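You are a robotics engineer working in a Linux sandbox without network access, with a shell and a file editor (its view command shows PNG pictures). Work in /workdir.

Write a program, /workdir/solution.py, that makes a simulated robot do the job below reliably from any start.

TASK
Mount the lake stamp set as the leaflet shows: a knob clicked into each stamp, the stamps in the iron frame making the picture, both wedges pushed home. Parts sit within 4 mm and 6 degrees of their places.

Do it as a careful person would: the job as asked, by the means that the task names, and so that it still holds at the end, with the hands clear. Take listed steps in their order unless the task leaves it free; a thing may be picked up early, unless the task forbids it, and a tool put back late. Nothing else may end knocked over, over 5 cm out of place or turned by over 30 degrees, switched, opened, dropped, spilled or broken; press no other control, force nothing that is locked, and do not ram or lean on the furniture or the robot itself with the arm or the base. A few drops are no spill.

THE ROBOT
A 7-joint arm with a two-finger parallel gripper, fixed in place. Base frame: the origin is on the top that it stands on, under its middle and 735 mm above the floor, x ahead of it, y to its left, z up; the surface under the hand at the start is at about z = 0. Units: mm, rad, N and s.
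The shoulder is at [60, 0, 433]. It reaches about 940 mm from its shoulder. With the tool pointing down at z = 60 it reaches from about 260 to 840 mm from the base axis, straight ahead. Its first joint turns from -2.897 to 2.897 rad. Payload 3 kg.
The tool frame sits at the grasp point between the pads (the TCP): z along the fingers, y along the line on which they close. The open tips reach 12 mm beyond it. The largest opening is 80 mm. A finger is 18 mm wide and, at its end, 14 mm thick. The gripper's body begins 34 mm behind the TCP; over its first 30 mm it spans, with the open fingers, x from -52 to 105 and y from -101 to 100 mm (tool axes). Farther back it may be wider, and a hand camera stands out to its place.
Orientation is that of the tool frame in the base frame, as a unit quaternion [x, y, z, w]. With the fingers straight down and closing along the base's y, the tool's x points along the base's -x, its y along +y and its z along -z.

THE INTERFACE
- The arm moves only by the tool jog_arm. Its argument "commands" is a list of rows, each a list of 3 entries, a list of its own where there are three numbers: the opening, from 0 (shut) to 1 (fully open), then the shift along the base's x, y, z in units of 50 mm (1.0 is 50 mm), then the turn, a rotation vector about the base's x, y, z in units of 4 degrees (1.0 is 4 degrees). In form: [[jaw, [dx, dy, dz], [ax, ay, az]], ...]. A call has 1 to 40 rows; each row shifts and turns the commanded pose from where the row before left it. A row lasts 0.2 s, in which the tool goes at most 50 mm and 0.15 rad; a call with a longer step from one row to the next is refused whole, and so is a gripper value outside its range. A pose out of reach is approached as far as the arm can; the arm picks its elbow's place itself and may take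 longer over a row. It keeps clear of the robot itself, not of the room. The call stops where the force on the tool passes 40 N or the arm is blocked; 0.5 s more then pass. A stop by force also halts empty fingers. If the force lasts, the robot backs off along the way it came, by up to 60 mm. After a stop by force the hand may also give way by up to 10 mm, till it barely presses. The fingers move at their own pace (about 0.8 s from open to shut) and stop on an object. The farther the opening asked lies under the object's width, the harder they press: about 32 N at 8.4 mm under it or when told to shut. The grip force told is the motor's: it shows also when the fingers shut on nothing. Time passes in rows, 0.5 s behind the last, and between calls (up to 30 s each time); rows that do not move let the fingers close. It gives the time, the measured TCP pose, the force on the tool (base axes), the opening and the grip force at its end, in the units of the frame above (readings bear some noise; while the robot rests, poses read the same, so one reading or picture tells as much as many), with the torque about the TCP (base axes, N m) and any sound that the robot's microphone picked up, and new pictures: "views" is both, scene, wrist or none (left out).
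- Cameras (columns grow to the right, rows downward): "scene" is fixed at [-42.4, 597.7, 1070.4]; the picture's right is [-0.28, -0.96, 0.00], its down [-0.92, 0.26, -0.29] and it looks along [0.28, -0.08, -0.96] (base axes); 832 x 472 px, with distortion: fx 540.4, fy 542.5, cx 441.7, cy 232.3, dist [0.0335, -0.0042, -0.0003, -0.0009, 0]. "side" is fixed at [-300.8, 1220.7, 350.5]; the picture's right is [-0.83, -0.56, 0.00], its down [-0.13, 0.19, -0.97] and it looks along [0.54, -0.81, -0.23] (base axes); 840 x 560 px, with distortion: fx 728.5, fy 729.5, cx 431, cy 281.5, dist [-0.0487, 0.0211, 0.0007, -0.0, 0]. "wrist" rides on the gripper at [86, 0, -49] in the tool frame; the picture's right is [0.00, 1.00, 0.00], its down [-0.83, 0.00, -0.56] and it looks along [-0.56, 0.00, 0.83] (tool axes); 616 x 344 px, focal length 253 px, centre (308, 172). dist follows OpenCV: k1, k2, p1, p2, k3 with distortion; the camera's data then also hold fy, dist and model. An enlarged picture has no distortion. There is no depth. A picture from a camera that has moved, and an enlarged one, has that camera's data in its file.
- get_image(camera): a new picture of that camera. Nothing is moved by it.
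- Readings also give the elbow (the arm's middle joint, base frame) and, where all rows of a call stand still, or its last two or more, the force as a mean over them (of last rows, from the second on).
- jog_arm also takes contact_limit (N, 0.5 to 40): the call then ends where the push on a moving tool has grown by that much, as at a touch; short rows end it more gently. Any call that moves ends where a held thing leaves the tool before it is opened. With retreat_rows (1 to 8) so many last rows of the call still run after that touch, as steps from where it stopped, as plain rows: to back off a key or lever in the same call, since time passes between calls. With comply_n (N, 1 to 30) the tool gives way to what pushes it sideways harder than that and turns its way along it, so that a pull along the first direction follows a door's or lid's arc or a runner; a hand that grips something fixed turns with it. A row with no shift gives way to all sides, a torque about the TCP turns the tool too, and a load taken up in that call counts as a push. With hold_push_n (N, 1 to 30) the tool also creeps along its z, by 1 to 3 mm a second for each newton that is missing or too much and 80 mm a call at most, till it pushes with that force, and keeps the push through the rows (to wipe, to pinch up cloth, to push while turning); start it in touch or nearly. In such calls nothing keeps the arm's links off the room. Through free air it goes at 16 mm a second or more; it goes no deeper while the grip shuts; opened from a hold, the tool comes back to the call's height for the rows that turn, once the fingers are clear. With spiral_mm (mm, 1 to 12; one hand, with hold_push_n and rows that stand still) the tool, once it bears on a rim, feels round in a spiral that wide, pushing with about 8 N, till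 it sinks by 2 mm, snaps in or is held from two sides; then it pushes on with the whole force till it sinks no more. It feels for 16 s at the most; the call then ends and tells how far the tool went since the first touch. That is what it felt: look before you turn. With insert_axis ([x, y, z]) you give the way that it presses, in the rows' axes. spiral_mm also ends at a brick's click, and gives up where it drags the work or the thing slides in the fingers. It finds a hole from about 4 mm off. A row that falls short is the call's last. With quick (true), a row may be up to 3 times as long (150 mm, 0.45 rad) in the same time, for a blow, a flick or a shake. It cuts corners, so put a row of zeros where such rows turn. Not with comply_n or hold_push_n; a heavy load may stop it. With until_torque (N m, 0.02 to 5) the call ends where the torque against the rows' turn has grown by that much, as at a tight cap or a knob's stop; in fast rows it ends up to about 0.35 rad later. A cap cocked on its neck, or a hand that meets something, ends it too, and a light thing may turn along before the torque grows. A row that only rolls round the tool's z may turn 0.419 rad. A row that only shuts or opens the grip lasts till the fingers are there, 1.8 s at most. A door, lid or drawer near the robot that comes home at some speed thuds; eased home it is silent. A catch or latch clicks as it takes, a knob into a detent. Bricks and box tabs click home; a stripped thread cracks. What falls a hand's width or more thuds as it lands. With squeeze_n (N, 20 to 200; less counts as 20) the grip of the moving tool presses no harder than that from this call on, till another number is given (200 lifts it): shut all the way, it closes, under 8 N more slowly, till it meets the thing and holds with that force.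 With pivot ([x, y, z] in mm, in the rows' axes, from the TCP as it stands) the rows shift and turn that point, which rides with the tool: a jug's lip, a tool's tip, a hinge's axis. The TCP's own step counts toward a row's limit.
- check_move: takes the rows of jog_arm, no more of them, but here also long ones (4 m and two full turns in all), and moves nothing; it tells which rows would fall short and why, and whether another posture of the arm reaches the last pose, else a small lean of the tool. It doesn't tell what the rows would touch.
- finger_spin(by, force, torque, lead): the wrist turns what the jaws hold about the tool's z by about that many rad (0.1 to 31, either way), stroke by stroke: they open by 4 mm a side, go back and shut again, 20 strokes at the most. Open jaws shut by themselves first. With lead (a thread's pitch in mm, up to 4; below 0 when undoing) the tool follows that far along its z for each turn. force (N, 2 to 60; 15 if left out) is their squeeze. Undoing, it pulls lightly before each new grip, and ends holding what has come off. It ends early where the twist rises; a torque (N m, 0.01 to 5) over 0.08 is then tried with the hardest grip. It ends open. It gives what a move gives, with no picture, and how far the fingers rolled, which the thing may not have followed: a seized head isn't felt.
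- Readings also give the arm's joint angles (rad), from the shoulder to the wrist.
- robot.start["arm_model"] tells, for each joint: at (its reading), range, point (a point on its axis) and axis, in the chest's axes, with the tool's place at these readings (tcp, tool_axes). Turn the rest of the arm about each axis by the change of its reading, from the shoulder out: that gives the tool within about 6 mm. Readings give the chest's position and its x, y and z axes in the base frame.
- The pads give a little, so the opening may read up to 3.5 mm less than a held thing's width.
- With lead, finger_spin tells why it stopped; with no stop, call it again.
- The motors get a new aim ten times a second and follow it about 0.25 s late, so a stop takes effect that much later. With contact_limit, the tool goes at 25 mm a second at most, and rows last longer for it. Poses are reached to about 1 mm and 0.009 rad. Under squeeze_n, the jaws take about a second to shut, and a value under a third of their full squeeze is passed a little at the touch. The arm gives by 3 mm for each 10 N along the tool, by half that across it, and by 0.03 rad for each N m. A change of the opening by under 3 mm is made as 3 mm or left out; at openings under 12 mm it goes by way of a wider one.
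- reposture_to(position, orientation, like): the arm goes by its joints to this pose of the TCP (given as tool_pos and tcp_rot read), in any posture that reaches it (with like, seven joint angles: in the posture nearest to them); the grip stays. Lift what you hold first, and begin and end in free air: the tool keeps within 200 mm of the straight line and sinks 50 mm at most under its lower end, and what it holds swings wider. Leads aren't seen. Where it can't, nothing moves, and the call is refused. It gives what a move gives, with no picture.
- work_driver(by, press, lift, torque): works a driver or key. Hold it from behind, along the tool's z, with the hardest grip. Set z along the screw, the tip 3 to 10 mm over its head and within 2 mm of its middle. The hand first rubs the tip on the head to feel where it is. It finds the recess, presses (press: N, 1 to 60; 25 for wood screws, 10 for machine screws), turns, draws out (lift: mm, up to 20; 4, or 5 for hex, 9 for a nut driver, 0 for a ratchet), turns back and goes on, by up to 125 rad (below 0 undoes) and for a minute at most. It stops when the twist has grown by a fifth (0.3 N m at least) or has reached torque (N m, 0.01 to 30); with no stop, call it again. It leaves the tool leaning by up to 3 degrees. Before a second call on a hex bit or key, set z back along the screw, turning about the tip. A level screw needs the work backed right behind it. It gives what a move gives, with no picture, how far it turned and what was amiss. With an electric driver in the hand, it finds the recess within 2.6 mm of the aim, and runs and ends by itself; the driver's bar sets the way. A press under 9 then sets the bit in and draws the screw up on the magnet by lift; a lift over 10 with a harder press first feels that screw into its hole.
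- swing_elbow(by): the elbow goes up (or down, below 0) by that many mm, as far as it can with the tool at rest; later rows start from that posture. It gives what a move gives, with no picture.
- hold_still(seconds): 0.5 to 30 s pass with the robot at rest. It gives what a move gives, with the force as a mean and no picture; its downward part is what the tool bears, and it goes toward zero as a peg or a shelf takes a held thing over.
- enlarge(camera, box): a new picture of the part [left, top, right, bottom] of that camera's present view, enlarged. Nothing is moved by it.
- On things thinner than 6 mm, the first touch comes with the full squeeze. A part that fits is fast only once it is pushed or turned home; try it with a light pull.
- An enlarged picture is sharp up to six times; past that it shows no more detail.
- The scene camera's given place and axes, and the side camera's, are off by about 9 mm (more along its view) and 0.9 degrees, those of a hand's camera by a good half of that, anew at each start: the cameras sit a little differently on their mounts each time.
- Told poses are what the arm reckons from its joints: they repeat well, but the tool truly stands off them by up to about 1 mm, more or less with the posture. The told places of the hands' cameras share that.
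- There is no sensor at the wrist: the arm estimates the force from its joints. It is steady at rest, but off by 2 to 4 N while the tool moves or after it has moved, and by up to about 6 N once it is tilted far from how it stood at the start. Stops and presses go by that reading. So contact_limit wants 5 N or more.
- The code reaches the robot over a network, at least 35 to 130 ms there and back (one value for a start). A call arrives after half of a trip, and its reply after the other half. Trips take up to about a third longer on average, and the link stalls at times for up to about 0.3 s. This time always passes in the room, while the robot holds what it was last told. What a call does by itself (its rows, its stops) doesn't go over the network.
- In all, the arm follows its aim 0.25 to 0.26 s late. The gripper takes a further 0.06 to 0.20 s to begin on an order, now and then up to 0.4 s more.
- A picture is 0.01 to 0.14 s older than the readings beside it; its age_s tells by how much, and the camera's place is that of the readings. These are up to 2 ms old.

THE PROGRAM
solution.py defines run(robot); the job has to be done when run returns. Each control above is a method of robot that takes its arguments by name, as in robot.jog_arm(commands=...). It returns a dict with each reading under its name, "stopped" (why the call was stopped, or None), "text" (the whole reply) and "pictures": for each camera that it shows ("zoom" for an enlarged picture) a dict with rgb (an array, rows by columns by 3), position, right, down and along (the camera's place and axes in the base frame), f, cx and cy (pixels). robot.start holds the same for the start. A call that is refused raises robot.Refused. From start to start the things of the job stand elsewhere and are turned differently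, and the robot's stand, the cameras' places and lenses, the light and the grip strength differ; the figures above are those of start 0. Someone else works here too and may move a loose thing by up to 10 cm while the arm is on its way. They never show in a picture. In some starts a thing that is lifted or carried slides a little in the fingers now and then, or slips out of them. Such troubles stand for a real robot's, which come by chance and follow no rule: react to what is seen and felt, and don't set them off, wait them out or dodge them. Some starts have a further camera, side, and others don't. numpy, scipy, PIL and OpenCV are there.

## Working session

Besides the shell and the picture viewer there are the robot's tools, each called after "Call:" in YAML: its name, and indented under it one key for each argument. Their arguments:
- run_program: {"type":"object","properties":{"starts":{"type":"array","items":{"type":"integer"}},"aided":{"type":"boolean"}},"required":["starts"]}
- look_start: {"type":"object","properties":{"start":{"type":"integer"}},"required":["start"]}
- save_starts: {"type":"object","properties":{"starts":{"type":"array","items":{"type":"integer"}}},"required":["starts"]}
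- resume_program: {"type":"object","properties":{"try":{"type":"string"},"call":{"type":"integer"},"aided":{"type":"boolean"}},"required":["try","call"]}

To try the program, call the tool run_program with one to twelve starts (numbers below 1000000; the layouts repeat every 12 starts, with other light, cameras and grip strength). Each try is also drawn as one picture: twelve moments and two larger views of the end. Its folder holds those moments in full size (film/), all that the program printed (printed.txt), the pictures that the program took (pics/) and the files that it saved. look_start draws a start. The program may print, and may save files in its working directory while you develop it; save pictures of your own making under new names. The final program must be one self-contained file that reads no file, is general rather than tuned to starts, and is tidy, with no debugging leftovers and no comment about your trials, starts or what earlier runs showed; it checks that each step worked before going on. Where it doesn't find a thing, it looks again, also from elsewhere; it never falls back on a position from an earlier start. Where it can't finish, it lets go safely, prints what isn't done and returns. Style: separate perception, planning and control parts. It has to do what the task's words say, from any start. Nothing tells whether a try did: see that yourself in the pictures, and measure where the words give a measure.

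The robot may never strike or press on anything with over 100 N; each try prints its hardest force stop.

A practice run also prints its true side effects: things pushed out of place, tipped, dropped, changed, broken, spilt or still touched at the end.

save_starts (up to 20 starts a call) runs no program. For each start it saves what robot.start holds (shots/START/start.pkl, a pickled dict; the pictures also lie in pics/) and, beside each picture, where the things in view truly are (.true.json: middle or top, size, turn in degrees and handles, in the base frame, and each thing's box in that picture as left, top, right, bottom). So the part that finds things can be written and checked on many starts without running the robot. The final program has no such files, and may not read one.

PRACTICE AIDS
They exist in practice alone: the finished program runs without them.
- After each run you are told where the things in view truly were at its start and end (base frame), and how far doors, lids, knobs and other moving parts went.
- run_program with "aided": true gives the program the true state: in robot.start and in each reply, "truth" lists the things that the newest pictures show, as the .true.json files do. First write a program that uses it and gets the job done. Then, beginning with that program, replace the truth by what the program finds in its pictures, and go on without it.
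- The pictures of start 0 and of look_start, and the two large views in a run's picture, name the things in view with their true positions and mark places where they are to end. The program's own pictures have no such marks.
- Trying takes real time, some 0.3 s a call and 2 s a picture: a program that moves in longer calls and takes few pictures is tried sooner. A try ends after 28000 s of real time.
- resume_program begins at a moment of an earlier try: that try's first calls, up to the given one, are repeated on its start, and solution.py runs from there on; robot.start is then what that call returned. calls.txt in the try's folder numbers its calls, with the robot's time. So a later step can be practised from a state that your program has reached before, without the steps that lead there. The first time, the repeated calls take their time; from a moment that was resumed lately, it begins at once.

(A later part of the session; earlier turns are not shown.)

```bash
cd /workdir; cat src/42_routes.py src/44_grasps.py
```

```text
# ======================================================================================
# Planning: routes and viewpoints
# ======================================================================================

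LOOSE_LAYER = slab(0, 0, 4000, 4000, 36)  # no route goes as low as the parts that lie about


def between(start, end, shares):
    """Poses on the straight way from one pose to another."""
    step, twist = origin(end) - origin(start), turn_between(start, end)
    poses = np.array([turn(*twist * share) @ start for share in shares])
    poses[:, :3, 3] = origin(start) + np.outer(shares, step)
    return poses


def subdivided(poses, stride=12.0, swing=5.0):
    fine = [poses[:1]]
    for start, end in zip(poses, poses[1:]):
        count = max(length(origin(end) - origin(start)) / stride, length(turn_between(start, end)) / swing)
        fine.append(between(start, end, np.linspace(0, 1, int(count) + 2)[1:]))
    return np.concatenate(fine)


def at_least(poses, height):
    raised = np.array(poses)
    raised[..., 2, 3] = np.maximum(raised[..., 2, 3], height)
    return raised


def is_clear(route, body, obstacles):
    """Whether a body keeps its distance along a route, or at least as much as at its ends."""
    room = clearance(subdivided(route)[:, None] @ body, np.concatenate([obstacles, [LOOSE_LAYER]]))
    return room.min() >= min(12, room[0], room[-1]) - 1


def routes(chain, start, joints, goal, body, obstacles):
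    """Clear routes for the tool, the shortest first."""
    if length(origin(goal) - origin(start)) < 150 and length(turn_between(start, goal)) < 30:
        if is_clear(np.array([start, goal]), body, obstacles):
            yield [goal]
    end = chain.solve(goal[None])[0][0]
    count = max(np.abs(end - joints).max() / 0.125, length(origin(goal) - origin(start)) / 35)
    swing = chain.forward(np.linspace(joints, end, min(int(count), 28) + 2))[0]
    swing[0], swing[-1] = start, goal
    for height in (0, 90, 115, 145, 200, 270, 350):
        route = np.array([start, *at_least(swing, height), goal])
        if is_clear(route, body, obstacles):
            yield list(route[1:])


def looking_at(target, distance, yaw, pitch):
    """The tool's pose in which the hand camera looks at a point."""
    tool = turn(z=yaw) @ DOWN @ turn(y=pitch)
    return moved(tool, target - place(tool @ CAMERA, (0, 0, distance)))


def easiest(chain, poses, costs, joints, body, obstacles):
    """These poses by rising effort, without those that are out of reach or too tight."""
    ends, strain = chain.solve(poses)
    room = np.minimum(clearance(poses[:, None] @ body, obstacles),
                      clearance(chain.wrist_boxes(ends), obstacles))
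    effort = np.where(room < 15, np.inf, costs + 1.5 * strain + 0.15 * np.abs(ends - joints).max(1))
    return poses[np.argsort(effort)[:np.isfinite(effort).sum()]]


# ======================================================================================
# Planning: grasps and places
# ======================================================================================

APPROACH = np.array([0, 5, 12, 22, 36, 55])  # the hand comes in and leaves on a line this long
PICK_GAPS, RELEASE_GAP = (3.5, 5, 7, 10, 14), 5.0  # how much wider than a part the fingers open
PUSH_GAP = 6.0  # the room that shut fingers like to have round them
FINE_GRASP = 2.0  # a grasp that costs less is good enough to mount a part with
POOR_GRASP = 7.5  # rather than taken with a dearer grasp, a knob is pushed aside


@dataclass
class Grasp:
    """The tool's pose in a part's axes, the part's width there, and how poor a choice it is."""
    hold: np.ndarray
    width: float
    cost: float


@dataclass
class Reach:
    """A pose at which the hand takes or leaves a part, and the direction that it comes from."""
    grasp: Grasp
    tool: np.ndarray
    back: np.ndarray
    opening: float
    cost: float

    @property
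    def part(self):
        return self.tool @ inverse(self.grasp.hold)

    def short_by(self, distance=APPROACH[-1]):
        return moved(self.tool, self.back * distance)

    def for_part_at(self, pose):
        return replace(self, tool=pose @ self.grasp.hold)


@functools.cache
def pinch(lowest, yaw, pitch):
    """A tool pose over the origin, with the lowest corner of its pads at this height."""
    rise = FINGER_TIP * np.cos(np.radians(pitch)) + 9 * abs(np.sin(np.radians(pitch)))
    return turn(z=yaw) @ shift(z=lowest + rise) @ DOWN @ turn(y=pitch)


def box_grasps(thing, solid, axes, depths):
    """Grasps of one of a part's boxes, however it lies: across each of these axes that is about level."""
    grasps, into = [], inverse(thing.pose @ solid)[:3, :3]
    for across in [2 * (thing.pose @ solid)[:3, axis] for axis in axes]:
        closing = unit(across)
        if abs(closing[2]) > 0.6:
            continue
        up = unit((0, 0, 1) - closing * closing[2])
        top = shift(*origin(thing.pose @ solid) + up / np.abs(into @ up).max())
        top[:3, :3] = np.column_stack([np.cross(closing, up), closing, up])
        end = max(1 / np.abs(into @ top[:3, 0]).max() - 5, 0)
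        for yaw, aside, depth, pitch in itertools.product((0, 180), {0, -end / 2, end / 2, -end, end}, depths,
                                                          (*range(-36, 49, 12), 56)):
            cost = 4 + abs(aside) / 14 + abs(pitch) / 40 + (depths[0] - depth) / 4
            hold = inverse(thing.pose) @ top @ shift(aside) @ pinch(-depth, yaw, pitch)
            grasps.append(Grasp(hold, length(across), cost))
    return grasps


def stamp_grasps(stamp):
    """Shallow upright grasps suit the frame; deep leaning ones reach more places."""
    if stamp.knobbed:
        return [replace(grasp, hold=SEATED @ grasp.hold) for grasp in knob_grasps(stamp.knob)]
    upright = [Grasp(pinch(-8, yaw, 0) @ shift(aside), stamp.design.size[yaw % 180 == 0], abs(aside) / 7)
               for yaw in (0, 90, 180, 270) for aside in (0, -7, 7) if tilt_of(stamp.pose) < 15]
    return upright + box_grasps(stamp, stamp.design.boxes[0], (0, 1, 2), (18, 14, 10, 6))


def knob_grasps(knob):
    """Grasps of the head; leaning along a lying knob, the hand can stand it up afterwards. By the
    neck, askew or end to end, it can still be drawn out of a tight place."""
    if tilt_of(knob.pose) < 20:
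        return [Grasp(pinch(KNOB_LENGTH - 16, yaw, 0), KNOB_WIDTH, 0) for yaw in range(0, 360, 15)]
    grasps, into, points = [], inverse(knob.pose), np.concatenate(knob.hulls)
    for yaw in range(0, 360, 10):
        askew = abs(wrapped(2 * yaw)) / 2
        stations = {KNOB_HEAD: 0, 29: 1.3, 37: 1.3, 20.5: 2.2, 11: 2.5} if askew <= 50 else {20.5: 0}
        pitches = (-30, -15, 0, 15, 30, 40, 45, 50) if askew <= 10 else (-40, -25, -12, 0, 12, 25, 40)
        for station, aside in itertools.product(stations, (0,) if askew <= 50 else (0, -3, 3)):
            axes = shift(*place(knob.pose, (0, 0, station))) @ turn(z=heading(knob.pose[:3, 2]) + yaw)
            along, across, _ = place(inverse(axes), points).T
            across = across[np.abs(along - aside) < 12]
            lowest = -7.8 + (KNOB_HEAD - station) * np.sin(np.radians(KNOB_SLOPE))
            cost = np.interp(askew, (0, 10, 20, 40, 60, 80, 90), (0, 0.8, 2.5, 4, 8, 4.5, 3.5))
            for pitch, rise in itertools.product(pitches, (0, 1.3, 2.8)):
                centre = shift(aside + pitch / 22, (across.min() + across.max()) / 2)
                hold = into @ axes @ centre @ pinch(lowest + rise, 0, pitch)
                lean = 1.2 * (0.85 + hold[2, 2]) if askew <= 10 else abs(pitch) / 25
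                shallow = rise / 2 * (1 if station > 25 else 2)
                grasps.append(Grasp(hold, np.ptp(across), cost + stations[station] + lean + shallow + abs(aside) / 3))
    return grasps


def wedge_grasps(wedge):
    """Grasps across the handle's width."""
    upright = [Grasp(shift(z=WEDGE_HEIGHT) @ pinch(-20, yaw, pitch), WEDGE_HANDLE, abs(pitch) / 10)
               for yaw in (90, 270) for pitch in (0, -15, 15) if tilt_of(wedge.pose) < 15]
    return upright + box_grasps(wedge, wedge.design.boxes[1], (0,), (12, 7, 5))


GRASPS = {"stamp": stamp_grasps, "knob": knob_grasps, "wedge": wedge_grasps}


def pushes(thing, way, ground):
    """Poses of the shut fingers just behind a part, to push it in this direction."""
    axes = shift(*thing.middle[:2], ground) @ turn(z=way)
    rear = place(inverse(axes), np.concatenate(thing.hulls))[:, 0].min()
    found = []
    for yaw, pitch, aside, lowest in itertools.product(range(0, 360, 30), (-30, -15, 0, 15, 30), (0, -6, 6), (2, 8)):
        tool = pinch(lowest, yaw, pitch)
        front = corners(tool @ finger_boxes(0)[::len(FINGER)])[..., 0].max()
        start = axes @ shift(rear - front - 2.5, aside) @ tool
        cost = abs(wrapped(4 * yaw)) / 120 + abs(pitch) / 30 + abs(aside) / 6 + lowest / 4
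        found.append(Grasp(inverse(thing.pose) @ start, -PUSH_GAP, cost))
    return found


def unrest(design, pose):
    """How poor an attitude is for a part that is let go in it. A stamp on its side is half righted."""
    tilt = tilt_of(pose)
    if design is KNOB:
        return abs(tilt - 90 + KNOB_SLOPE) / 15
    if design.kind == "wedge":
        return np.degrees(np.arccos(min(1, abs(pose[2, 1])))) / 15
    return tilt / 12 if tilt < 42 else 8 + abs(tilt - 90) / 8 if abs(tilt - 90) < 16 else 16


def rests(thing, grasp):
    """The poses over the origin in which a hand with this grasp can leave a part on level
    ground, with their costs, best first."""
    pitch = np.degrees(np.arcsin((thing.pose @ grasp.hold)[2, 0]))
    tools = np.array([DOWN @ turn(y=pitch), *[pinch(0, 0, pitch) for pitch in range(-36, 61, 6)]])
    points = place(tools @ inverse(grasp.hold), np.concatenate(thing.design.hulls))
    tools[:, :3, 3] -= np.column_stack([points[..., :2].mean(1), points[..., 2].min(1) - 0.5])
    lowest = [corners(tools[:, None] @ body)[..., 2].min((1, 2))
              for body in (HAND, finger_boxes(grasp.width + RELEASE_GAP))]
    drops = np.maximum(np.maximum(3 - lowest[0], 0.8 - lowest[1]), 0)
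    tools[:, 2, 3] += drops
    found = [(pose, drop / 1.5 + unrest(thing.design, pose)) for pose, drop in zip(tools @ inverse(grasp.hold), drops)]
    return sorted(found, key=lambda rest: rest[1])


def next_grasp(thing):
    """The grasp that takes a lying part on best: to mount it, or to right it if it has toppled."""
    grasps = sorted(GRASPS[thing.design.kind](thing), key=lambda grasp: grasp.cost)
    if grasps[0].cost < FINE_GRASP:
        return grasps[0]
    return min(grasps, key=lambda grasp: grasp.cost + rests(thing, grasp)[0][1])


class Planner:
    """Chooses how to take a part and where to leave it. Goals are pairs of a pose and a cost."""

    def __init__(self, chain, scene):
        self.chain, self.scene = chain, scene
        self.failures = []  # poses of the tool that have not worked, and are shunned

    def reaches(self, thing, options, spares):
        """Those of the options (a grasp, the part's pose, a cost) that the hand can come to, best
        first: from above, or else along the fingers. The spares are gaps to open them by."""
        if not options:
            return []
        obstacles, ground = self.scene.obstacles(thing), self.scene.kit @ GROUND
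        tools = np.array([pose @ grasp.hold for grasp, pose, _ in options])
        fingers = np.array([finger_boxes(grasp.width + spares[0]) for grasp, _, _ in options])
        hands = tools[:, None] @ np.concatenate([fingers, np.tile(HAND, (len(tools), 1, 1, 1))], 1)
        free = np.flatnonzero((clearance(hands, obstacles, 1) > 0.7) & (clearance(hands, ground, 1) > 0.3))
        if not len(free):
            return []
        options, tools = [options[i] for i in free], tools[free]
        closing = tools[:, :3, 1]
        up = unit((0, 0, 1) - closing * closing[:, 2:])
        return self.approaches(thing, options, tools, up, spares) or \
            self.approaches(thing, options, tools, -tools[:, :3, 2], spares)

    def approaches(self, thing, options, tools, backs, spares):
        """The options with a free way in these directions, each with the opening of most room."""
        obstacles = self.scene.obstacles(thing)
        ways = np.tile(tools[:, None], (1, len(APPROACH), 1, 1))
        ways[..., :3, 3] += backs[:, None] * APPROACH[:, None]

        def room_for(bodies, obstacles=obstacles):
            swept = ways[:, :, None] @ np.array(bodies)[:, None]
            return clearance(swept.reshape(len(ways), -1, 4, 4), obstacles, 8.0)

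        joints, strain = self.chain.solve(tools)
        strain = np.maximum(strain, self.chain.solve(ways[:, -1], joints)[1])
        openings = np.minimum(np.add.outer(spares, [grasp.width for grasp, _, _ in options]), FULL_OPENING)
        rooms = np.array([np.minimum(room_for([finger_boxes(opening) for opening in row]), spare / 2)
                          for row, spare in zip(openings, spares)])
        room = np.minimum(rooms.max(0), room_for([HAND]) / 2)
        lifts = room_for([inverse(grasp.hold) @ thing.design.boxes for grasp, _, _ in options], ROBOT_STAND)
        able = np.isfinite(strain) & (room > 0.7) & (lifts > 2)
        able &= clearance(self.chain.wrist_boxes(joints), obstacles) > 5
        for failure in self.failures:
            strain = strain + 6 * np.exp(-separation(tools, failure) / 25)
        found = [Reach(options[i][0], tools[i], backs[i], openings[rooms[:, i].argmax(), i],
                       options[i][2] + 0.7 * strain[i] + 3 / room[i]) for i in np.flatnonzero(able)]
        return sorted(found, key=lambda reach: reach.cost)

    def picks(self, thing, dearest=np.inf):
        options = [(grasp, thing.pose, grasp.cost) for grasp in GRASPS[thing.design.kind](thing)]
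        return self.reaches(thing, [option for option in options if option[2] < dearest], PICK_GAPS)

    def puts(self, thing, grasp, goals):
        return self.reaches(thing, [(grasp, pose, cost) for pose, cost in goals], (RELEASE_GAP,))

    def effort(self, thing):
        """How hard a part is to get at."""
        picks = self.picks(thing, FINE_GRASP) or self.picks(thing)
        return picks[0].cost if picks else np.inf

    def direct_pick(self, thing, goals, tries=10):
        """The best pick from which the part can go straight to one of the goals, if any."""
        best, least = None, np.inf
        for pick in self.picks(thing, FINE_GRASP)[:tries]:
            puts = self.puts(thing, pick.grasp, goals) if pick.cost + 1.2 < least else []
            if puts and pick.cost + puts[0].cost < least:
                best, least = pick, pick.cost + puts[0].cost
        return best

    def free_corner(self, design):
        """How far to the right and to the front of its place a stamp is clear of its neighbours."""
        half, home = np.array(design.size) / 2, origin(design.home)[:2]
        right, front = 0.0, 0.0
        for other in self.scene.things:
            if other.design.kind == "stamp" and other.design is not design and self.scene.is_mounted(other):
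                low, high = self.scene.outline(other)
                across, behind = origin(other.design.home)[:2] - home
                if behind == 0 and across < 0:
                    right = max(right, high[0] + 0.8 - (home[0] - half[0]))
                elif behind > 0 and low[0] < home[0] + half[0] + 3 and high[0] > home[0] - half[0]:
                    front = max(front, home[1] + half[1] - (low[1] - 0.8))
        return np.array([right, -front, 0])

    def stamp_goals(self, design):
        """A stamp over its place; where the fingers find no room it is let go a little higher."""
        pose = self.scene.kit @ shift(*self.free_corner(design)) @ design.home
        return [(moved(pose, (0, 0, drop)), 0.25 * drop) for drop in np.arange(1, 14.1, 0.5)]

    def knob_goals(self, stamp):
        return [(stamp.knob.pose @ turn(z=yaw), 0.0) for yaw in range(0, 360, 15)]

    def wedge_goals(self, design):
        return [(self.scene.kit @ design.home @ turn(z=yaw), 0.0) for yaw in (0, 180)]

    def rack_goals(self, thing):
        """A knob in a rack's hole, or a wedge in its stand, where it can be taken from above."""
        kit = self.scene.kit
        if thing.design is not KNOB:
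            return [(kit @ WEDGE_RESTS[thing.design.name] @ shift(z=rise) @ turn(z=yaw), rise / 2)
                    for rise in (0, 3, 6) for yaw in (0, 180)]
        holes = kit @ np.array([shift(*hole) for hole in RACK_HOLES])
        rooms = clearance((holes @ slab(0, 0, 40, 40, 50, 9))[:, None], self.scene.obstacles(thing))
        stands = holes[rooms > 1] @ SEATED
        costs = [self.effort(Thing(KNOB, stand)) + length(origin(stand) - thing.middle) / 400 for stand in stands]
        return [(stand @ shift(z=rise) @ turn(z=yaw), cost - min(costs) + rise) for stand, cost in zip(stands, costs)
                if cost < np.inf for rise in (0, 2) for yaw in range(0, 360, 20)]

    def spare_goals(self, thing, grasp):
        """A part lying where it has room all round, in easy reach: on the mat or before it."""
        kit = self.scene.kit
        spots = place(kit, [(x, y, 0) for x in range(-290, 291, 29) for y in (-250, -220, *range(-120, 81, 25))])
        spots[:, 2] = [ground_height(kit, spot) for spot in spots]
        side = length(np.ptp(np.concatenate(thing.design.hulls), axis=0))
        areas = np.array([[shift(*spot) @ slab(0, 0, side, side, 30, 1)] for spot in spots])
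        room = clearance(areas, np.concatenate([self.scene.obstacles(), [kit @ FRAME_ROOM]]), 50)
        costs = 50 / np.maximum(room, 1) + np.abs(length(spots[:, :2]) - 520) / 120 + \
            length(spots - thing.middle) / 400 + 1.5 * (np.abs(spots[:, 2] - kit[2, 3] - MAT_TOP) > 1)
        rest, _ = rests(thing, grasp)[0]
        poses = [(shift(*spots[i]) @ turn(z=yaw) @ rest, costs[i])
                 for i in np.argsort(costs)[:16] if room[i] > 5 for yaw in range(0, 360, 30)]
        onward, lift = next_grasp(Thing(thing.design, rest)), shift(z=1)
        picks = self.reaches(thing, [(onward, lift @ pose, cost) for pose, cost in poses], PICK_GAPS[-2:])
        return [(inverse(lift) @ pick.part, pick.cost) for pick in picks] + [(pose, cost + 10) for pose, cost in poses]

    def relay_pick(self, thing):
        """The best pick from which a part can be laid elsewhere, and righted if it has toppled."""
        picks = sorted(self.picks(thing), key=lambda pick: pick.cost + rests(thing, pick.grasp)[0][1])
        for pick in picks[:10]:
            if self.puts(thing, pick.grasp, self.spare_goals(thing, pick.grasp)):
                return pick
        return None

    def shove(self, thing):
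        """Where the shut fingers start and end to push a part to a place of easier grasps, if any."""
        grasps, moves = [grasp for grasp in GRASPS[thing.design.kind](thing) if grasp.cost < 4.5], []
        for way, span in itertools.product(range(0, 360, 20), (20, 45, 80)):
            path = np.array([shift(*place(turn(z=way), (part, 0, 0))) for part in range(0, span + 1, 5)])
            rooms = [clearance(path[:, None] @ thing.boxes, solids, 0.0)
                     for solids in (self.scene.obstacles(thing), self.scene.kit @ GROUND)]
            if all(room.min() > room[0] - 1.5 for room in rooms):
                picks = self.reaches(thing, [(grasp, path[-1] @ thing.pose, grasp.cost) for grasp in grasps], (7,))
                moves.append((min([12] + [pick.cost for pick in picks]) + span / 60, way, path))
        best, least = None, np.inf
        for cost, way, path in sorted(moves, key=lambda move: move[0]):
            stages, options = [], pushes(thing, way, ground_height(self.scene.kit, thing.middle))
            for step in path[[0, len(path) // 2, -1]] if cost < least - 1 else []:
                reaches = self.reaches(thing, [(push, step @ thing.pose, push.cost) for push in options], (PUSH_GAP,))
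                stages.append({id(reach.grasp): reach for reach in reaches})
                options = [reach.grasp for reach in reaches]
            for push in options if stages else []:
                worst = cost + max(stage[id(push)].cost for stage in stages)
                if worst < least:
                    best, least = (stages[0][id(push)], stages[-1][id(push)]), worst
        return best
```

```bash
cd /workdir; cat src/60_control.py src/62_pilot.py src/64_eyes.py
```

```text
# ======================================================================================
# Control
# ======================================================================================

class Arm:
    """Moves the arm and the fingers, and keeps their latest readings."""

    def __init__(self, robot):
        self.robot, self.opening = robot, FULL_OPENING
        self.read(robot.start)
        self.aim = self.pose

    def read(self, reply):
        self.pose = shift(*reply["tool_pos"])
        self.pose[:3, :3] = Rotation.from_quat(reply["tcp_rot"]).as_matrix()
        self.joints = np.array(reply["joint angles"])
        self.force = np.array(reply["ft_force"])
        self.width = reply["gripper_width"]
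        self.heard = str(reply.get("heard", ""))
        self.stopped = reply["stopped"]

    def row(self, step=np.zeros(3), twist=np.zeros(3)):
        return [self.opening / FULL_OPENING, (step / 50).tolist(), (twist / 4).tolist()]

    def rows(self, poses, stride=40.0, swing=8.0):
        """Rows from the present aim through these poses."""
        rows = []
        for last, pose in zip([self.aim, *poses], poses):
            step, twist = origin(pose) - origin(last), turn_between(last, pose)
            count = int(np.ceil(max(length(step) / stride, length(twist) / swing, 1)))
            rows += [self.row(step / count, twist / count)] * count
        return rows

    def jog(self, poses, stride=40.0, **options):
        """Goes through the poses; tells whether it was stopped on the way."""
        rows = self.rows(poses, stride) + [self.row()]
        for first in range(0, len(rows), 40):
            self.read(self.robot.jog_arm(commands=rows[first:first + 40], **options))
            if self.stopped:
                self.aim = self.pose
                if "left the tool" in self.stopped:
                    raise Setback("the part has slipped out of the fingers")
                return True
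        self.aim = poses[-1]
        return False

    def move(self, *poses, stride=40.0):
        """Goes through the poses in free air, and checks that it has come to the last."""
        stopped = self.jog(poses, stride)
        miss = length(origin(self.pose) - origin(poses[-1]))
        astray = miss > 5 or length(turn_between(self.pose, poses[-1])) > 3
        self.aim = self.pose
        if stopped or astray:
            raise Setback(f"the arm has stopped {miss:.0f} mm short")

    def feel(self, *poses, limit=8.0, stride=2.5):
        """Goes through the poses, slowly to the last, till it touches something; tells how far
        short it has stayed."""
        for pose in poses:
            stopped = self.jog([pose], stride if pose is poses[-1] else 5.0, contact_limit=limit)
            self.aim = self.pose
            if stopped:
                break
        return length(origin(self.pose) - origin(poses[-1]))

    def press(self, most=30.0):
        """Pushes down step by step up to a force or a click, and eases off; tells if it clicked."""
        clicked = False
        for _ in range(9):
            stopped = self.jog([moved(self.aim, (0, 0, -1.5))])
            clicked = "snap" in self.heard or "click" in self.heard
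            if clicked or stopped or self.force[2] > most:
                break
        self.jog([self.pose])
        return clicked

    def can_follow(self, poses):
        rows = self.rows(poses, stride=1000, swing=90)
        return "would fall short" not in self.robot.check_move(commands=rows)["text"]

    def set_fingers(self, opening):
        self.opening = float(np.clip(opening, 0, FULL_OPENING))
        self.read(self.robot.jog_arm(commands=[self.row()] * 2))

    def raise_elbow(self):
        self.read(self.robot.swing_elbow(by=150))
        self.aim = self.pose

    def reposture(self, pose, joints):
        try:
            self.read(self.robot.reposture_to(
                position=origin(pose).tolist(), like=joints.tolist(),
                orientation=Rotation.from_matrix(pose[:3, :3]).as_quat().tolist()))
        except self.robot.Refused as refusal:
            raise Setback("the arm cannot change its posture") from refusal
        self.aim = self.pose

    def picture(self, camera="wrist", box=None):
        if box is None:
            return self.robot.get_image(camera=camera)["pictures"][camera]
        return self.robot.enlarge(camera=camera, box=box)["pictures"]["zoom"]


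class Pilot:
    """Takes the hand through the room on planned routes."""

    def __init__(self, arm, chain, scene):
        self.arm, self.chain, self.scene = arm, chain, scene
        self.load = NO_BOXES  # what the hand holds, in the tool's axes

    @property
    def body(self):
        return np.concatenate([HAND, finger_boxes(max(self.arm.opening, self.arm.width)), self.load])

    def travel(self, goal, *onward):
        """Goes to a pose in free air, in a posture that can go on through the onward poses."""
        arm, obstacles = self.arm, self.scene.obstacles()
        for remedy in (None, self.draw_out, arm.raise_elbow, lambda: self.change_posture(goal)):
            if remedy:
                remedy()
            found = routes(self.chain, arm.pose, arm.joints, goal, self.body, obstacles)
            for route in itertools.islice(found, 2):
                if arm.can_follow([*route, *onward]):
                    arm.move(*route)
                    return
        raise Setback("the arm finds no way there")

    def draw_out(self):
        """Moves to where the arm has more freedom: off its stand, or in from full stretch."""
        start = self.arm.pose
        step = unit(origin(start)[:2]) * np.clip(480 - length(origin(start)[:2]), -130, 130)
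        for share, rise in ((1, 100), (1, 40), (0.5, 10)):
            goal = moved(start, (*share * step, rise))
            if is_clear(np.array([start, goal]), self.body, self.scene.obstacles()) and self.arm.can_follow([goal]):
                return self.arm.move(goal)

    def change_posture(self, goal):
        """Goes by the joints, high above everything, to the usual posture over a goal."""
        arm, high = self.arm, at_least([self.arm.pose, goal], 320)
        arm.jog(high[:1])
        ends, strain = self.chain.solve(high[1:])
        swing = self.chain.forward(np.linspace(arm.joints, ends[0], 30))[0]
        if np.isfinite(strain[0]) and clearance(swing[:, None] @ self.body, self.scene.obstacles()).min() > 15:
            arm.reposture(high[1], ends[0])

    def take_viewpoint(self, poses, costs):
        """Goes to the easiest of these poses."""
        choice = easiest(self.chain, np.array(poses), np.array(costs), self.arm.joints, self.body,
                         self.scene.obstacles())
        for pose in choice[:3]:
            try:
                return self.travel(pose)
            except Setback:
                continue
        raise Setback("the camera cannot be brought there")


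class Eyes:
    """Takes the hand's camera to where it is needed, and keeps the scene up to date."""

    STATIONS = [(-320, 70), (0, 70), (320, 70), (320, -210), (0, -210), (-320, -210)]
    FURTHER = [(-160, 110), (160, 110), (-160, -90), (160, -90), (-470, 170), (470, 170), (-470, -100),
               (470, -100), (-300, -370), (0, -370), (-330, 260), (330, 260)]

    def __init__(self, arm, pilot, scene):
        self.arm, self.pilot, self.scene = arm, pilot, scene
        self.camera, self.unfound = CAMERA, []

    def picture(self, target, half):
        """The wrist picture, enlarged to reach this far round a point."""
        whole = View(self.arm.robot.start["pictures"]["wrist"], self.arm.pose @ self.camera)
        reach = whole.size * min(0.5, half * whole.scale(target) / whole.size[1])
        middle = np.clip(whole.project(target), reach, whole.size - reach)
        return self.arm.picture(box=[int(edge) for edge in (*(middle - reach), *(middle + reach))])

    def view(self, thing=None, half=None):
        """What the hand's camera shows: all of it, or enlarged round a part."""
        if thing is None:
            picture = self.arm.picture()
        else:
            picture = self.picture(thing.middle, half or max(40, 0.55 * thing.design.size[0] + 12))
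        screens = [self.arm.pose @ finger_boxes(self.arm.width), self.scene.fixtures()]
        return View(picture, self.arm.pose @ self.camera, np.concatenate(screens))

    def aim(self, points, distance, obstacles, earlier=(), sides=()):
        """Brings the camera to where it sees these points: from another place than earlier views,
        and from one of these sides, of which the first is best."""
        target, kit_yaw = np.mean(points, axis=0), heading(self.scene.kit[:3, 0])
        stances = list(itertools.product((0, 80), range(0, 360, 30), (-25, -10, 5, 20, 35, 50)))
        poses = np.array([looking_at(target, distance + more, kit_yaw + yaw, pitch)
                          for more, yaw, pitch in stances])
        cameras = poses @ CAMERA
        costs = np.array([more / 60 + abs(pitch - 15) / 40 for more, _, pitch in stances])
        costs += [4 * hidden(origin(camera), points, obstacles).mean() for camera in cameras]
        for view in earlier:
            costs += 6 * ramp(length(cameras[:, :3, 2] - view.pose[:3, 2]), 0.65, 0.2)
        if len(sides):
            costs += np.min([rank + 12 * ramp(-cameras[:, :3, 2] @ side, 0.7, 0.2)
                             for rank, side in enumerate(sides)], axis=0)
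        self.pilot.take_viewpoint(poses, costs)

    def overview(self, spot, earlier=()):
        """A wide view round a point of the kit's plan."""
        area = [(spot[0] + x, spot[1] + y, 25) for x in (-60, 0, 60) for y in (-60, 0, 60)]
        self.arm.set_fingers(FULL_OPENING)
        self.aim(place(self.scene.kit, area), 340, self.scene.fixtures(), earlier)
        return self.view()

    def find_kit(self):
        """Spots the kit from above, then measures it and the hand camera's mount from close by."""
        kit, score = spot_kit(View(self.arm.picture("scene")))
        if score < 0.45:
            raise Setback("the iron frame is not in sight")
        self.scene.kit, top, shots, wholes = kit, place(kit, (0, 0, FRAME_TOP)), [], []
        self.arm.set_fingers(FULL_OPENING)
        for yaw, pitch, distance in ((90, 34, 260), (90, 0, 200), (180, 5, 230), (270, 0, 200),
                                     (0, 5, 230), (90, 30, 170)):
            yaws = heading(kit[:3, 0]) + yaw + np.array([0, -20, 20])
            self.pilot.take_viewpoint([looking_at(top, distance, yaw, pitch) for yaw in yaws], [0, 0.5, 0.5])
            shots.append((self.picture(top, 115), self.arm.pose))
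            wholes.append(self.arm.picture())
        steady = dict(wholes[0], rgb=np.median([picture["rgb"] for picture in wholes], axis=0))
        fits = [fit_frame(shots, steady, kit, depth) for depth in (-16, -8, 0, 8, 16)]
        kit, camera, share = max(fits, key=lambda fit: fit[2])
        if share < 0.72:
            raise Setback("the iron frame's edges are not clear")
        self.scene.kit, self.camera = kit, camera
        self.scene.leaflet = fit_leaflet([self.overview((x, 130)) for x in (-230, 0, 230)], kit)
        self.scene.things = [Thing(WEDGES[name], kit @ rest) for name, rest in WEDGE_RESTS.items()]

    def follow_kit(self):
        """Measures the frame anew, since the mat that it stands on can slide."""
        top, views = place(self.scene.kit, (0, 0, FRAME_TOP)), []
        rim = place(self.scene.kit, rim_points(*FRAME_OUTER, spacing=60)[0]) + (0, 0, 1)
        self.arm.set_fingers(FULL_OPENING)
        for _ in range(2):
            self.aim(rim, 220, self.scene.obstacles(), views)
            views.append(View(self.picture(top, 115), self.arm.pose @ self.camera))
        kit = follow_frame(views, self.scene.kit)
        if kit is not None and separation(kit, self.scene.kit) > 1.2:
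            self.scene.follow(kit)

    def update(self):
        """Inspects what is in doubt, and searches if more is missing than was left unfound."""
        self.inspect_new()
        if self.scene.missing() != self.unfound:
            self.search()

    def search(self):
        """Looks for the missing parts, first round the hand, and inspects what it finds."""
        scene, earlier, self.scene.mirages = self.scene, {}, []
        here = tuple(place(inverse(scene.kit), origin(self.arm.pose))[:2])
        stations = sorted(self.STATIONS, key=lambda spot: length(np.subtract(spot, here)))
        for spot in [here] * (3 if len(scene.missing()) < 3 else 0) + stations + self.FURTHER + stations:
            if not scene.missing():
                break
            try:
                view = self.overview(spot, earlier.setdefault(spot, []))
            except Setback:
                continue
            earlier[spot].append(view)
            middle = place(scene.kit, (*spot, MAT_TOP))
            scene.note_parts(view, middle, 240)
            if spot == here or len(earlier) >= len(stations) or not scene.missing():
                self.inspect_new()
                for design in scene.missing():
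                    scene.note_toppled(view, middle, 200, design)
                self.inspect_new()
        self.unfound = scene.missing()

    def inspect_new(self):
        """Inspects the parts that were only sighted or have been touched, the nearest first."""
        while new := [thing for thing in self.scene.things if not thing.inspected]:
            self.inspect(min(new, key=lambda thing: length(thing.middle - origin(self.arm.pose))))

    def close_views(self, thing):
        """Views of a part from two places, as far as they can be reached; of a stamp, of one side."""
        views, points = [], corners(thing.pose @ thing.design.boxes).reshape(-1, 3)
        points = thing.middle + 0.6 * (points - thing.middle) + (0, 0, 4)
        sides = [thing.pose[:3, 2], -thing.pose[:3, 2]] if thing.design.kind == "stamp" else []
        for _ in range(2):
            try:
                self.aim(points, max(170, 1.3 * thing.design.size[0]), self.scene.obstacles(thing), views, sides)
            except Setback:
                break
            views.append(self.view(thing))
            sides = [side for side in sides if side @ views[0].pose[:3, 2] < 0]
        return views

    def inspect(self, thing):
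        """Measures a part from close by; it is forgotten if it isn't there."""
        scene, views = self.scene, self.close_views(thing)
        others, found = scene.neighbours(thing), replace(thing, match=0.0)
        if views:
            found = fit_part(views, thing, (6, 6, 4, 12, 12, 12), shift(*thing.middle), others)
        if views and scene.credit(found) < SURE_MATCH and not thing.knobbed:
            found = max([found, *self.other_fits(views, thing, others)], key=scene.credit)
        if views and found.design is KNOB:
            found = settled(views, found, scene.kit, others)
        self.accept(thing, found)

    def other_fits(self, views, thing, others):
        """What else the views may show: the part in another attitude, or for red a missing part."""
        if thing.design.kind == "stamp" and views[0].facing(thing.pose) > 0:
            guesses = find_stamps(views[0], origin(thing.pose), 45, [thing.design], toppled=True)
            return [fit_stamp(views, guess, (6, 6, 6, 12, 12, 12), None, others) for guess in guesses[:1]]
        colour = COLOURS[thing.design.kind]
        designs = {thing.design, *[design for design in self.scene.missing() if COLOURS[design.kind] is colour]}
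        return [fit_patch(views, design, thing.middle, others) for design in designs]

    def accept(self, thing, found):
        """Takes over what a close look has found of a part, and tells whether that was good."""
        good = self.scene.credit(found) > GOOD_MATCH[found.design.kind]
        thing.inspected = True
        if good:
            thing.design, thing.pose = found.design, found.pose
        elif not thing.knobbed:
            self.scene.forget(thing)
            self.scene.mirages.append(thing)
        return good

    def check(self, thing, held=None):
        """Measures a part once more, at the height and tilt known, if the hand's camera sees it."""
        view, others = self.view(thing), self.scene.neighbours(thing) + [held] * (held is not None)
        points = thing.middle + 0.6 * (np.concatenate(thing.hulls) - thing.middle) + (0, 0, 3)
        edge_on = thing.design.kind == "stamp" and abs(view.facing(thing.pose)) < 0.4
        if edge_on or held is None and view.sees(points, self.scene.obstacles(thing)).mean() < 0.6:
            return
        found = fit_part([view], thing, (3, 3, 0.1, 0.15, 0.15, 4), shift(*thing.middle), others)
        if self.scene.credit(found) < GOOD_MATCH[thing.design.kind] - 0.1:
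            thing.inspected = False
            raise Setback(f"the {thing.design.title} is not where it was")
        thing.pose = found.pose

    def check_held(self, thing):
        """Sees whether a part has slid down or swung between the fingers. One view cannot tell
        small changes well, nor show a knob in the fingers' shade: these are left to touch."""
        if thing.design is KNOB:
            return
        axes = shift(*origin(self.arm.pose)) @ turn(z=heading(self.arm.pose[:3, 1]))
        others = [other for other in self.scene.neighbours(thing) if other.design.kind == "wedge"]
        found = fit_part([self.view(thing)], thing, (0.3, 0.12, 4, 8, 0.6, 0.6), axes, others)
        if found.match > 0.65 and separation(found.pose, thing.pose) > 6:
            thing.pose = found.pose
```

```bash
cd /workdir; cat src/66_hand.py src/80_job.py
```

```text
class Hand:
    """Takes parts, carries them and leaves them, and checks each step by touch."""

    PROBES = [(0, 0), (1.8, 0), (-1.8, 0), (0, 1.6), (0, -1.6), (3.8, 0), (-3.8, 0)]  # to feel for a hole

    def __init__(self, arm, pilot, eyes, planner):
        self.arm, self.pilot, self.eyes, self.planner = arm, pilot, eyes, planner
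        self.scene, self.held = planner.scene, None
        self.planned, self.grasp = None, None  # the grasp as it was meant, and as it has come out

    def hold(self, thing=None, tool=None):
        """Notes that the hand, at this pose, holds a part; or that it is empty."""
        self.held, self.pilot.load = thing, NO_BOXES
        if thing is not None:
            self.grasp = replace(self.planned, hold=inverse(thing.pose) @ tool)
            self.pilot.load = inverse(tool) @ thing.boxes

    def go_before(self, reach):
        try:
            self.pilot.travel(reach.short_by(), reach.tool)
        except Setback:
            self.planner.failures.append(reach.tool)
            raise

    def give_up(self, reach, reason):
        self.planner.failures.append(reach.tool)
        self.arm.move(reach.short_by(), stride=15)
        raise Setback(reason)

    def grip(self, thing, pick):
        """Looks at a part once more, comes down on it and shuts the fingers."""
        self.arm.set_fingers(pick.opening)
        self.go_before(pick)
        self.eyes.check(thing)
        pick, thing.inspected = pick.for_part_at(thing.pose), False
        if self.arm.feel(pick.short_by(25), pick.tool) > 2.5:
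            self.give_up(pick, f"the fingers have met something at the {thing.design.title}")
        tool = self.arm.pose @ shift(y=place(inverse(self.arm.pose), origin(pick.tool))[1])
        self.arm.set_fingers(0)
        as_planned = -4.5 < self.arm.width - pick.grasp.width < 2
        if not (as_planned or thing.design is KNOB and pick.grasp.cost >= FINE_GRASP and self.arm.width > 8):
            self.arm.set_fingers(pick.opening)
            self.give_up(pick, f"the fingers have missed the {thing.design.title}")
        self.scene.forget(thing)
        self.planned = pick.grasp if as_planned else replace(pick.grasp, width=self.arm.width + 10)
        self.hold(thing, tool)
        return pick

    def take(self, thing, pick):
        self.arm.move(self.grip(thing, pick).short_by(), stride=15)

    def shove(self, thing, start, end):
        """Comes down behind a part with the fingers shut, and pushes it gently."""
        self.arm.set_fingers(0)
        self.go_before(start)
        thing.inspected = False
        if self.arm.feel(start.short_by(25), start.tool) > 2.5:
            self.give_up(start, f"the fingers have met something behind the {thing.design.title}")
        self.arm.feel(end.tool, limit=7)
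        self.planner.failures.append(start.tool)
        thing.pose = moved(thing.pose, 0.8 * (origin(self.arm.pose) - origin(start.tool)))
        self.arm.move(moved(self.arm.pose, start.back * APPROACH[-1]), stride=15)
        self.arm.set_fingers(FULL_OPENING)

    def best_put(self, goals, near=None):
        puts = self.planner.puts(self.held, self.grasp, goals)
        if not puts and separation(self.planned.hold, self.grasp.hold) < 6:
            puts = [replace(put, grasp=self.grasp).for_part_at(put.part)
                    for put in self.planner.puts(self.held, self.planned, goals)]
        if not puts:
            raise Setback(f"the {self.held.design.title} cannot be put there as it is held")
        return puts[0] if near is None else min(puts, key=lambda put: put.cost + separation(put.tool, near) / 10)

    def bring(self, goals):
        """Carries the part to before the best of the goals, and sees there how it is held."""
        put = self.best_put(goals)
        for _ in range(3):
            self.go_before(put)
            self.held.pose = self.arm.pose @ inverse(self.grasp.hold)
            self.eyes.check_held(self.held)
            self.hold(self.held, self.arm.pose)
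            put = self.best_put(goals, near=put.tool)
            if separation(put.short_by(), self.arm.pose) < 12:
                return put
        raise Setback(f"the {self.held.design.title} keeps sliding in the fingers")

    def leave(self, put, pose):
        """Opens the fingers, notes the part at this pose and draws back."""
        thing = self.held
        self.arm.set_fingers(put.opening)
        thing.pose = pose
        self.scene.things.append(thing)
        self.hold()
        self.arm.aim = self.arm.pose
        self.arm.move(moved(self.arm.pose, put.back * APPROACH[-1]), stride=15)

    def lay_down(self):
        """Lowers the part on a free spot till it touches, and lets go."""
        put = self.best_put(self.planner.spare_goals(self.held, self.grasp))
        self.go_before(put)
        if self.arm.feel(put.short_by(28), put.short_by(-1.0), limit=6) > 25:
            self.give_up(put, f"something lies where the {self.held.design.title} was to go")
        self.leave(put, put.part)

    def sink(self, put, limit):
        """Feels for the hole under what the hand holds, lifting it between tries, and sinks it in."""
        axes = turn(z=heading(put.tool[:3, 1]) - 90)
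        for probe in self.PROBES:
            seat = moved(put.tool, place(axes, (*probe, 0)))
            if self.arm.feel(moved(seat, put.back * 15), seat, limit=limit, stride=1.5) < 4.5:
                return
            self.arm.move(moved(self.arm.pose, put.back * 6))
        self.give_up(put, f"the {self.held.design.title} has missed its hole")

    def stand(self):
        """Stands a knob in a rack, or a wedge in its stand."""
        put = self.bring(self.planner.rack_goals(self.held))
        self.sink(put, limit=8)
        self.leave(put, put.part)

    def set_stamp(self, goals):
        """Lowers a stamp into the frame clear of its neighbours, slides it to them and lets go."""
        put, stamp = self.bring(goals), self.held
        aside = self.scene.kit[:3, :3] @ (2, -2, 0)
        if self.arm.feel(moved(put.short_by(25), aside), moved(put.tool, aside)) > 3.5:
            self.give_up(put, f"the {stamp.design.title} has met something in the frame")
        self.arm.move(put.tool)
        floor = place(self.scene.kit, origin(stamp.design.home))[2]
        self.leave(put, moved(put.part, (0, 0, floor - put.part[2, 3])))

    def click_knob(self, stamp):
        """Pushes a knob into a stamp till it clicks, and sets the stamp right by it."""
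        put = self.bring(self.planner.knob_goals(stamp))
        self.eyes.check(stamp, self.held)
        put = self.best_put(self.planner.knob_goals(stamp), near=put.tool)
        self.sink(put, limit=13)
        if not ("snap" in self.arm.heard or self.arm.press()):
            self.give_up(put, f"the knob has not clicked into the {stamp.design.title}")
        knob, stamp.knobbed = self.held, True
        self.leave(put, put.part)
        self.scene.forget(knob)

    def set_wedge(self, goals):
        """Lowers a wedge over the frame's wall, shoves the stamps in with it and pushes it home."""
        put, wedge = self.bring(goals), self.held
        outward = put.part[:3, 1] * np.sign(put.part[:3, 1] @ (origin(put.part) - origin(self.scene.kit)))
        rim = FRAME_TOP - FRAME_FLOOR + 2
        if self.arm.feel(moved(put.short_by(35), 7 * outward), moved(put.short_by(rim), 7 * outward)) > 2:
            self.give_up(put, f"the {wedge.design.title} has met something over the frame")
        self.arm.feel(moved(put.short_by(rim), -1.0 * outward), limit=6, stride=1.5)
        if self.arm.feel(put.short_by(rim), put.tool, limit=15, stride=1.5) > 8:
            self.give_up(put, f"the {wedge.design.title} has not gone into its gap")
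        self.arm.press()
        self.leave(put, self.arm.pose @ inverse(self.grasp.hold))


# ======================================================================================
# The job
# ======================================================================================

class Job:
    """Works on the first step of the leaflet that is not done, until none is left."""

    PATIENCE = 20  # actions in a row that may pass without a further step being done

    def __init__(self, robot):
        chain, self.scene, self.arm = Chain(robot.start), Scene(), Arm(robot)
        self.pilot, self.planner = Pilot(self.arm, chain, self.scene), Planner(chain, self.scene)
        self.eyes = Eyes(self.arm, self.pilot, self.scene)
        self.hand = Hand(self.arm, self.pilot, self.eyes, self.planner)
        self.upset = False  # something has gone wrong since the kit was last measured

    def open_steps(self):
        """The steps that are not done, in order: a name, the action and the design that it is for."""
        mounted = [thing.design for thing in self.scene.things if self.scene.is_mounted(thing)]
        knobbed = [thing.design for thing in self.scene.things if thing.knobbed]
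        steps = []
        for _, row in STAMP_ROWS:
            stamps = [STAMPS[name] for name in row]
            steps += [(stamp.title, self.set_stamp, stamp) for stamp in stamps if stamp not in mounted]
            steps += [(f"{stamp.name} knob", self.fit_knob, stamp) for stamp in stamps if stamp not in knobbed]
        return steps + [(wedge.title, self.set_wedge, wedge) for wedge in WEDGES.values() if wedge not in mounted]

    def run(self):
        fewest, idle = np.inf, 0
        while (steps := self.open_steps()) and idle < self.PATIENCE:
            fewest, idle = (len(steps), 0) if len(steps) < fewest else (fewest, idle + 1)
            self.attempt(steps[0][0], self.advance)
        self.attempt("clearing the hand", self.withdraw)
        left = ", ".join(name for name, _, _ in self.open_steps())
        print(f"Not done: {left}." if left else "The stamp set is mounted.")

    def attempt(self, name, action):
        try:
            action()
        except Setback as setback:
            print(f"{name}: {setback}")
            self.upset = True

    def advance(self):
        """Brings the scene up to date, does one action, and looks at what has come of it."""
        if self.scene.leaflet is None:
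            self.eyes.find_kit()
        self.free_hand()
        self.eyes.update()
        if self.upset:
            self.upset = False
            self.eyes.follow_kit()
        for _, action, design in self.open_steps()[:1]:
            strays = [thing for thing in self.scene.strays() if thing.design is not design]
            self.relay(min(strays, key=self.planner.effort)) if strays else action(design)
        self.eyes.inspect_new()

    def free_hand(self):
        """Puts down what the hand still holds."""
        if self.hand.held is None:
            return
        self.arm.set_fingers(0)
        if self.arm.width < 4:
            return self.hand.hold()
        if self.hand.held.design.kind != "stamp" and tilt_of(self.arm.pose @ inverse(self.hand.grasp.hold)) < 20:
            self.attempt("putting back", self.hand.stand)
        if self.hand.held is not None:
            self.hand.lay_down()

    def withdraw(self):
        self.free_hand()
        self.arm.move(at_least(self.arm.pose, 200))

    def part(self, design):
        """The part of a design that is easiest to get at."""
        if not self.scene.all_of(design):
            self.eyes.search()
        if not self.scene.all_of(design):
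            raise Setback(f"no {design.title} is in sight")
        return min(self.scene.all_of(design), key=self.planner.effort)

    def relay(self, thing):
        """Lays a part where it has room all round; with no fair grasp, pushes it out of its corner."""
        pick = self.planner.relay_pick(thing)
        poor = pick is None or thing.design is KNOB and pick.cost > POOR_GRASP
        if poor and (stroke := self.planner.shove(thing)):
            return self.hand.shove(thing, *stroke)
        if pick is None:
            thing.inspected = False
            raise Setback(f"the hand cannot get at the {thing.design.title}")
        self.hand.take(thing, pick)
        self.hand.lay_down()

    def fetch(self, thing, goals):
        """Takes a part if it can go straight to one of the goals; else moves it, and tells so."""
        pick = self.planner.direct_pick(thing, goals)
        self.hand.take(thing, pick) if pick else self.relay(thing)
        return pick is not None

    def set_stamp(self, design):
        stamp, goals = self.part(design), self.planner.stamp_goals(design)
        if self.fetch(stamp, goals):
            self.hand.set_stamp(goals)

    def upright(self, design):
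        """A knob or a wedge that stands so that it can be taken from above, if that is reached."""
        thing = self.part(design)
        if tilt_of(thing.pose) > 20:
            if not self.fetch(thing, self.planner.rack_goals(thing)):
                return None
            self.hand.stand()
        return thing

    def fit_knob(self, design):
        stamp, knob = self.part(design), self.upright(KNOB)
        if knob and self.fetch(knob, self.planner.knob_goals(stamp)):
            self.hand.click_knob(stamp)

    def set_wedge(self, design):
        wedge, goals = self.upright(design), self.planner.wedge_goals(design)
        if wedge and self.fetch(wedge, goals):
            self.hand.set_wedge(goals)


def run(robot):
    Job(robot).run()
```

Call:
run_program:
  starts: [3]
  aided: true

```text
start 3: the program ran to its end; ended at 2385 s after 1214 calls; force stops 0; side effects: none; picture: runs/023_start3/film.png
truly, at the start (base frame, mm): treetop stamp middle [294.0, 716.0, 16.0], turned -8.0 degrees; cloud stamp middle [174.0, 775.0, 15.0], turned -12.0 degrees; bird stamp middle [185.0, 150.0, 16.0], turned 180.0 degrees; trunk stamp middle [270.0, 260.0, 16.0], turned -82.0 degrees; hillside stamp middle [118.0, 453.0, 13.0], turned 83.0 degrees; peak stamp middle [265.0, 615.0, 16.0], turned -176.0 degrees; ripple stamp middle [270.0, 160.0, 16.0], turned 180.0 degrees; shore stamp middle [46.0, 247.0, 10.0], turned 73.0 degrees; bay stamp middle [435.0, 481.0, 16.0], turned -103.0 degrees; short wedge middle [433.0, 215.0, 39.0], turned -90.0 degrees; long wedge middle [183.0, 430.0, 39.0], turned -90.0 degrees; stamp knob middle [456.0, 581.0, 13.0], turned -47.0 degrees; stamp knob middle [361.0, 747.0, 13.0], turned 161.0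 degrees; stamp knob middle [343.0, 548.0, 13.0], turned 10.0 degrees; stamp knob middle [401.0, 640.0, 13.0], turned -62.0 degrees; stamp knob middle [343.0, 595.0, 13.0], turned -168.0 degrees
truly, at the end (base frame, mm): treetop stamp middle [350.0, 483.0, 21.0], turned -90.0 degrees; cloud stamp middle [348.0, 431.0, 21.0], turned -90.0 degrees; bird stamp middle [350.0, 383.0, 21.0], turned -90.0 degrees; trunk stamp middle [306.0, 489.0, 21.0], turned -90.0 degrees; hillside stamp middle [306.0, 428.0, 21.0], turned -90.0 degrees; peak stamp middle [309.0, 372.0, 21.0], turned -90.0 degrees; ripple stamp middle [267.0, 493.0, 21.0], turned -90.0 degrees; shore stamp middle [264.0, 437.0, 21.0], turned -91.0 degrees; bay stamp middle [268.0, 378.0, 21.0], turned -89.0 degrees; short wedge middle [433.0, 215.0, 39.0], turned -90.0 degrees; long wedge middle [184.0, 430.0, 39.0], turned -90.0 degrees; stamp knob middle [309.0, 372.0, 42.0], turned 3.0 degrees; stamp knob middle [350.0, 483.0, 42.0], turned 89.0 degrees; stamp knob middle [348.0, 431.0, 42.0], turned 14.0 degrees; stamp knob middle [267.0, 493.0, 42.0], turned 152.0 degrees; stamp knob middle [350.0, 383.0, 42.0], turned -165.0 degrees
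206 treetop stamp: the part has slipped out of the fingers
554 trunk knob: the part has slipped out of the fingers
810 bay stamp: the part has slipped out of the fingers
953 bay knob: the hand cannot get at the knob
966 bay knob: the hand cannot get at the knob
979 bay knob: the hand cannot get at the knob
992 bay knob: the hand cannot get at the knob
1005 bay knob: the hand cannot get at the knob
1018 bay knob: the hand cannot get at the knob
1031 bay knob: the hand cannot get at the knob
1044 bay knob: the hand cannot get at the knob
1057 bay knob: the hand cannot get at the knob
1070 bay knob: the hand cannot get at the knob
1083 bay knob: the hand cannot get at the knob
1096 bay knob: the hand cannot get at the knob
1109 bay knob: the hand cannot get at the knob
1122 bay knob: the hand cannot get at the knob
1135 bay knob: the hand cannot get at the knob
1148 bay knob: the hand cannot get at the knob
1161 bay knob: the hand cannot get at the knob
1174 bay knob: the hand cannot get at the knob
1187 bay knob: the hand cannot get at the knob
1200 bay knob: the hand cannot get at the knob
1213 bay knob: the hand cannot get at the knob
1214 Not done: bay knob, short wedge, long wedge.
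```

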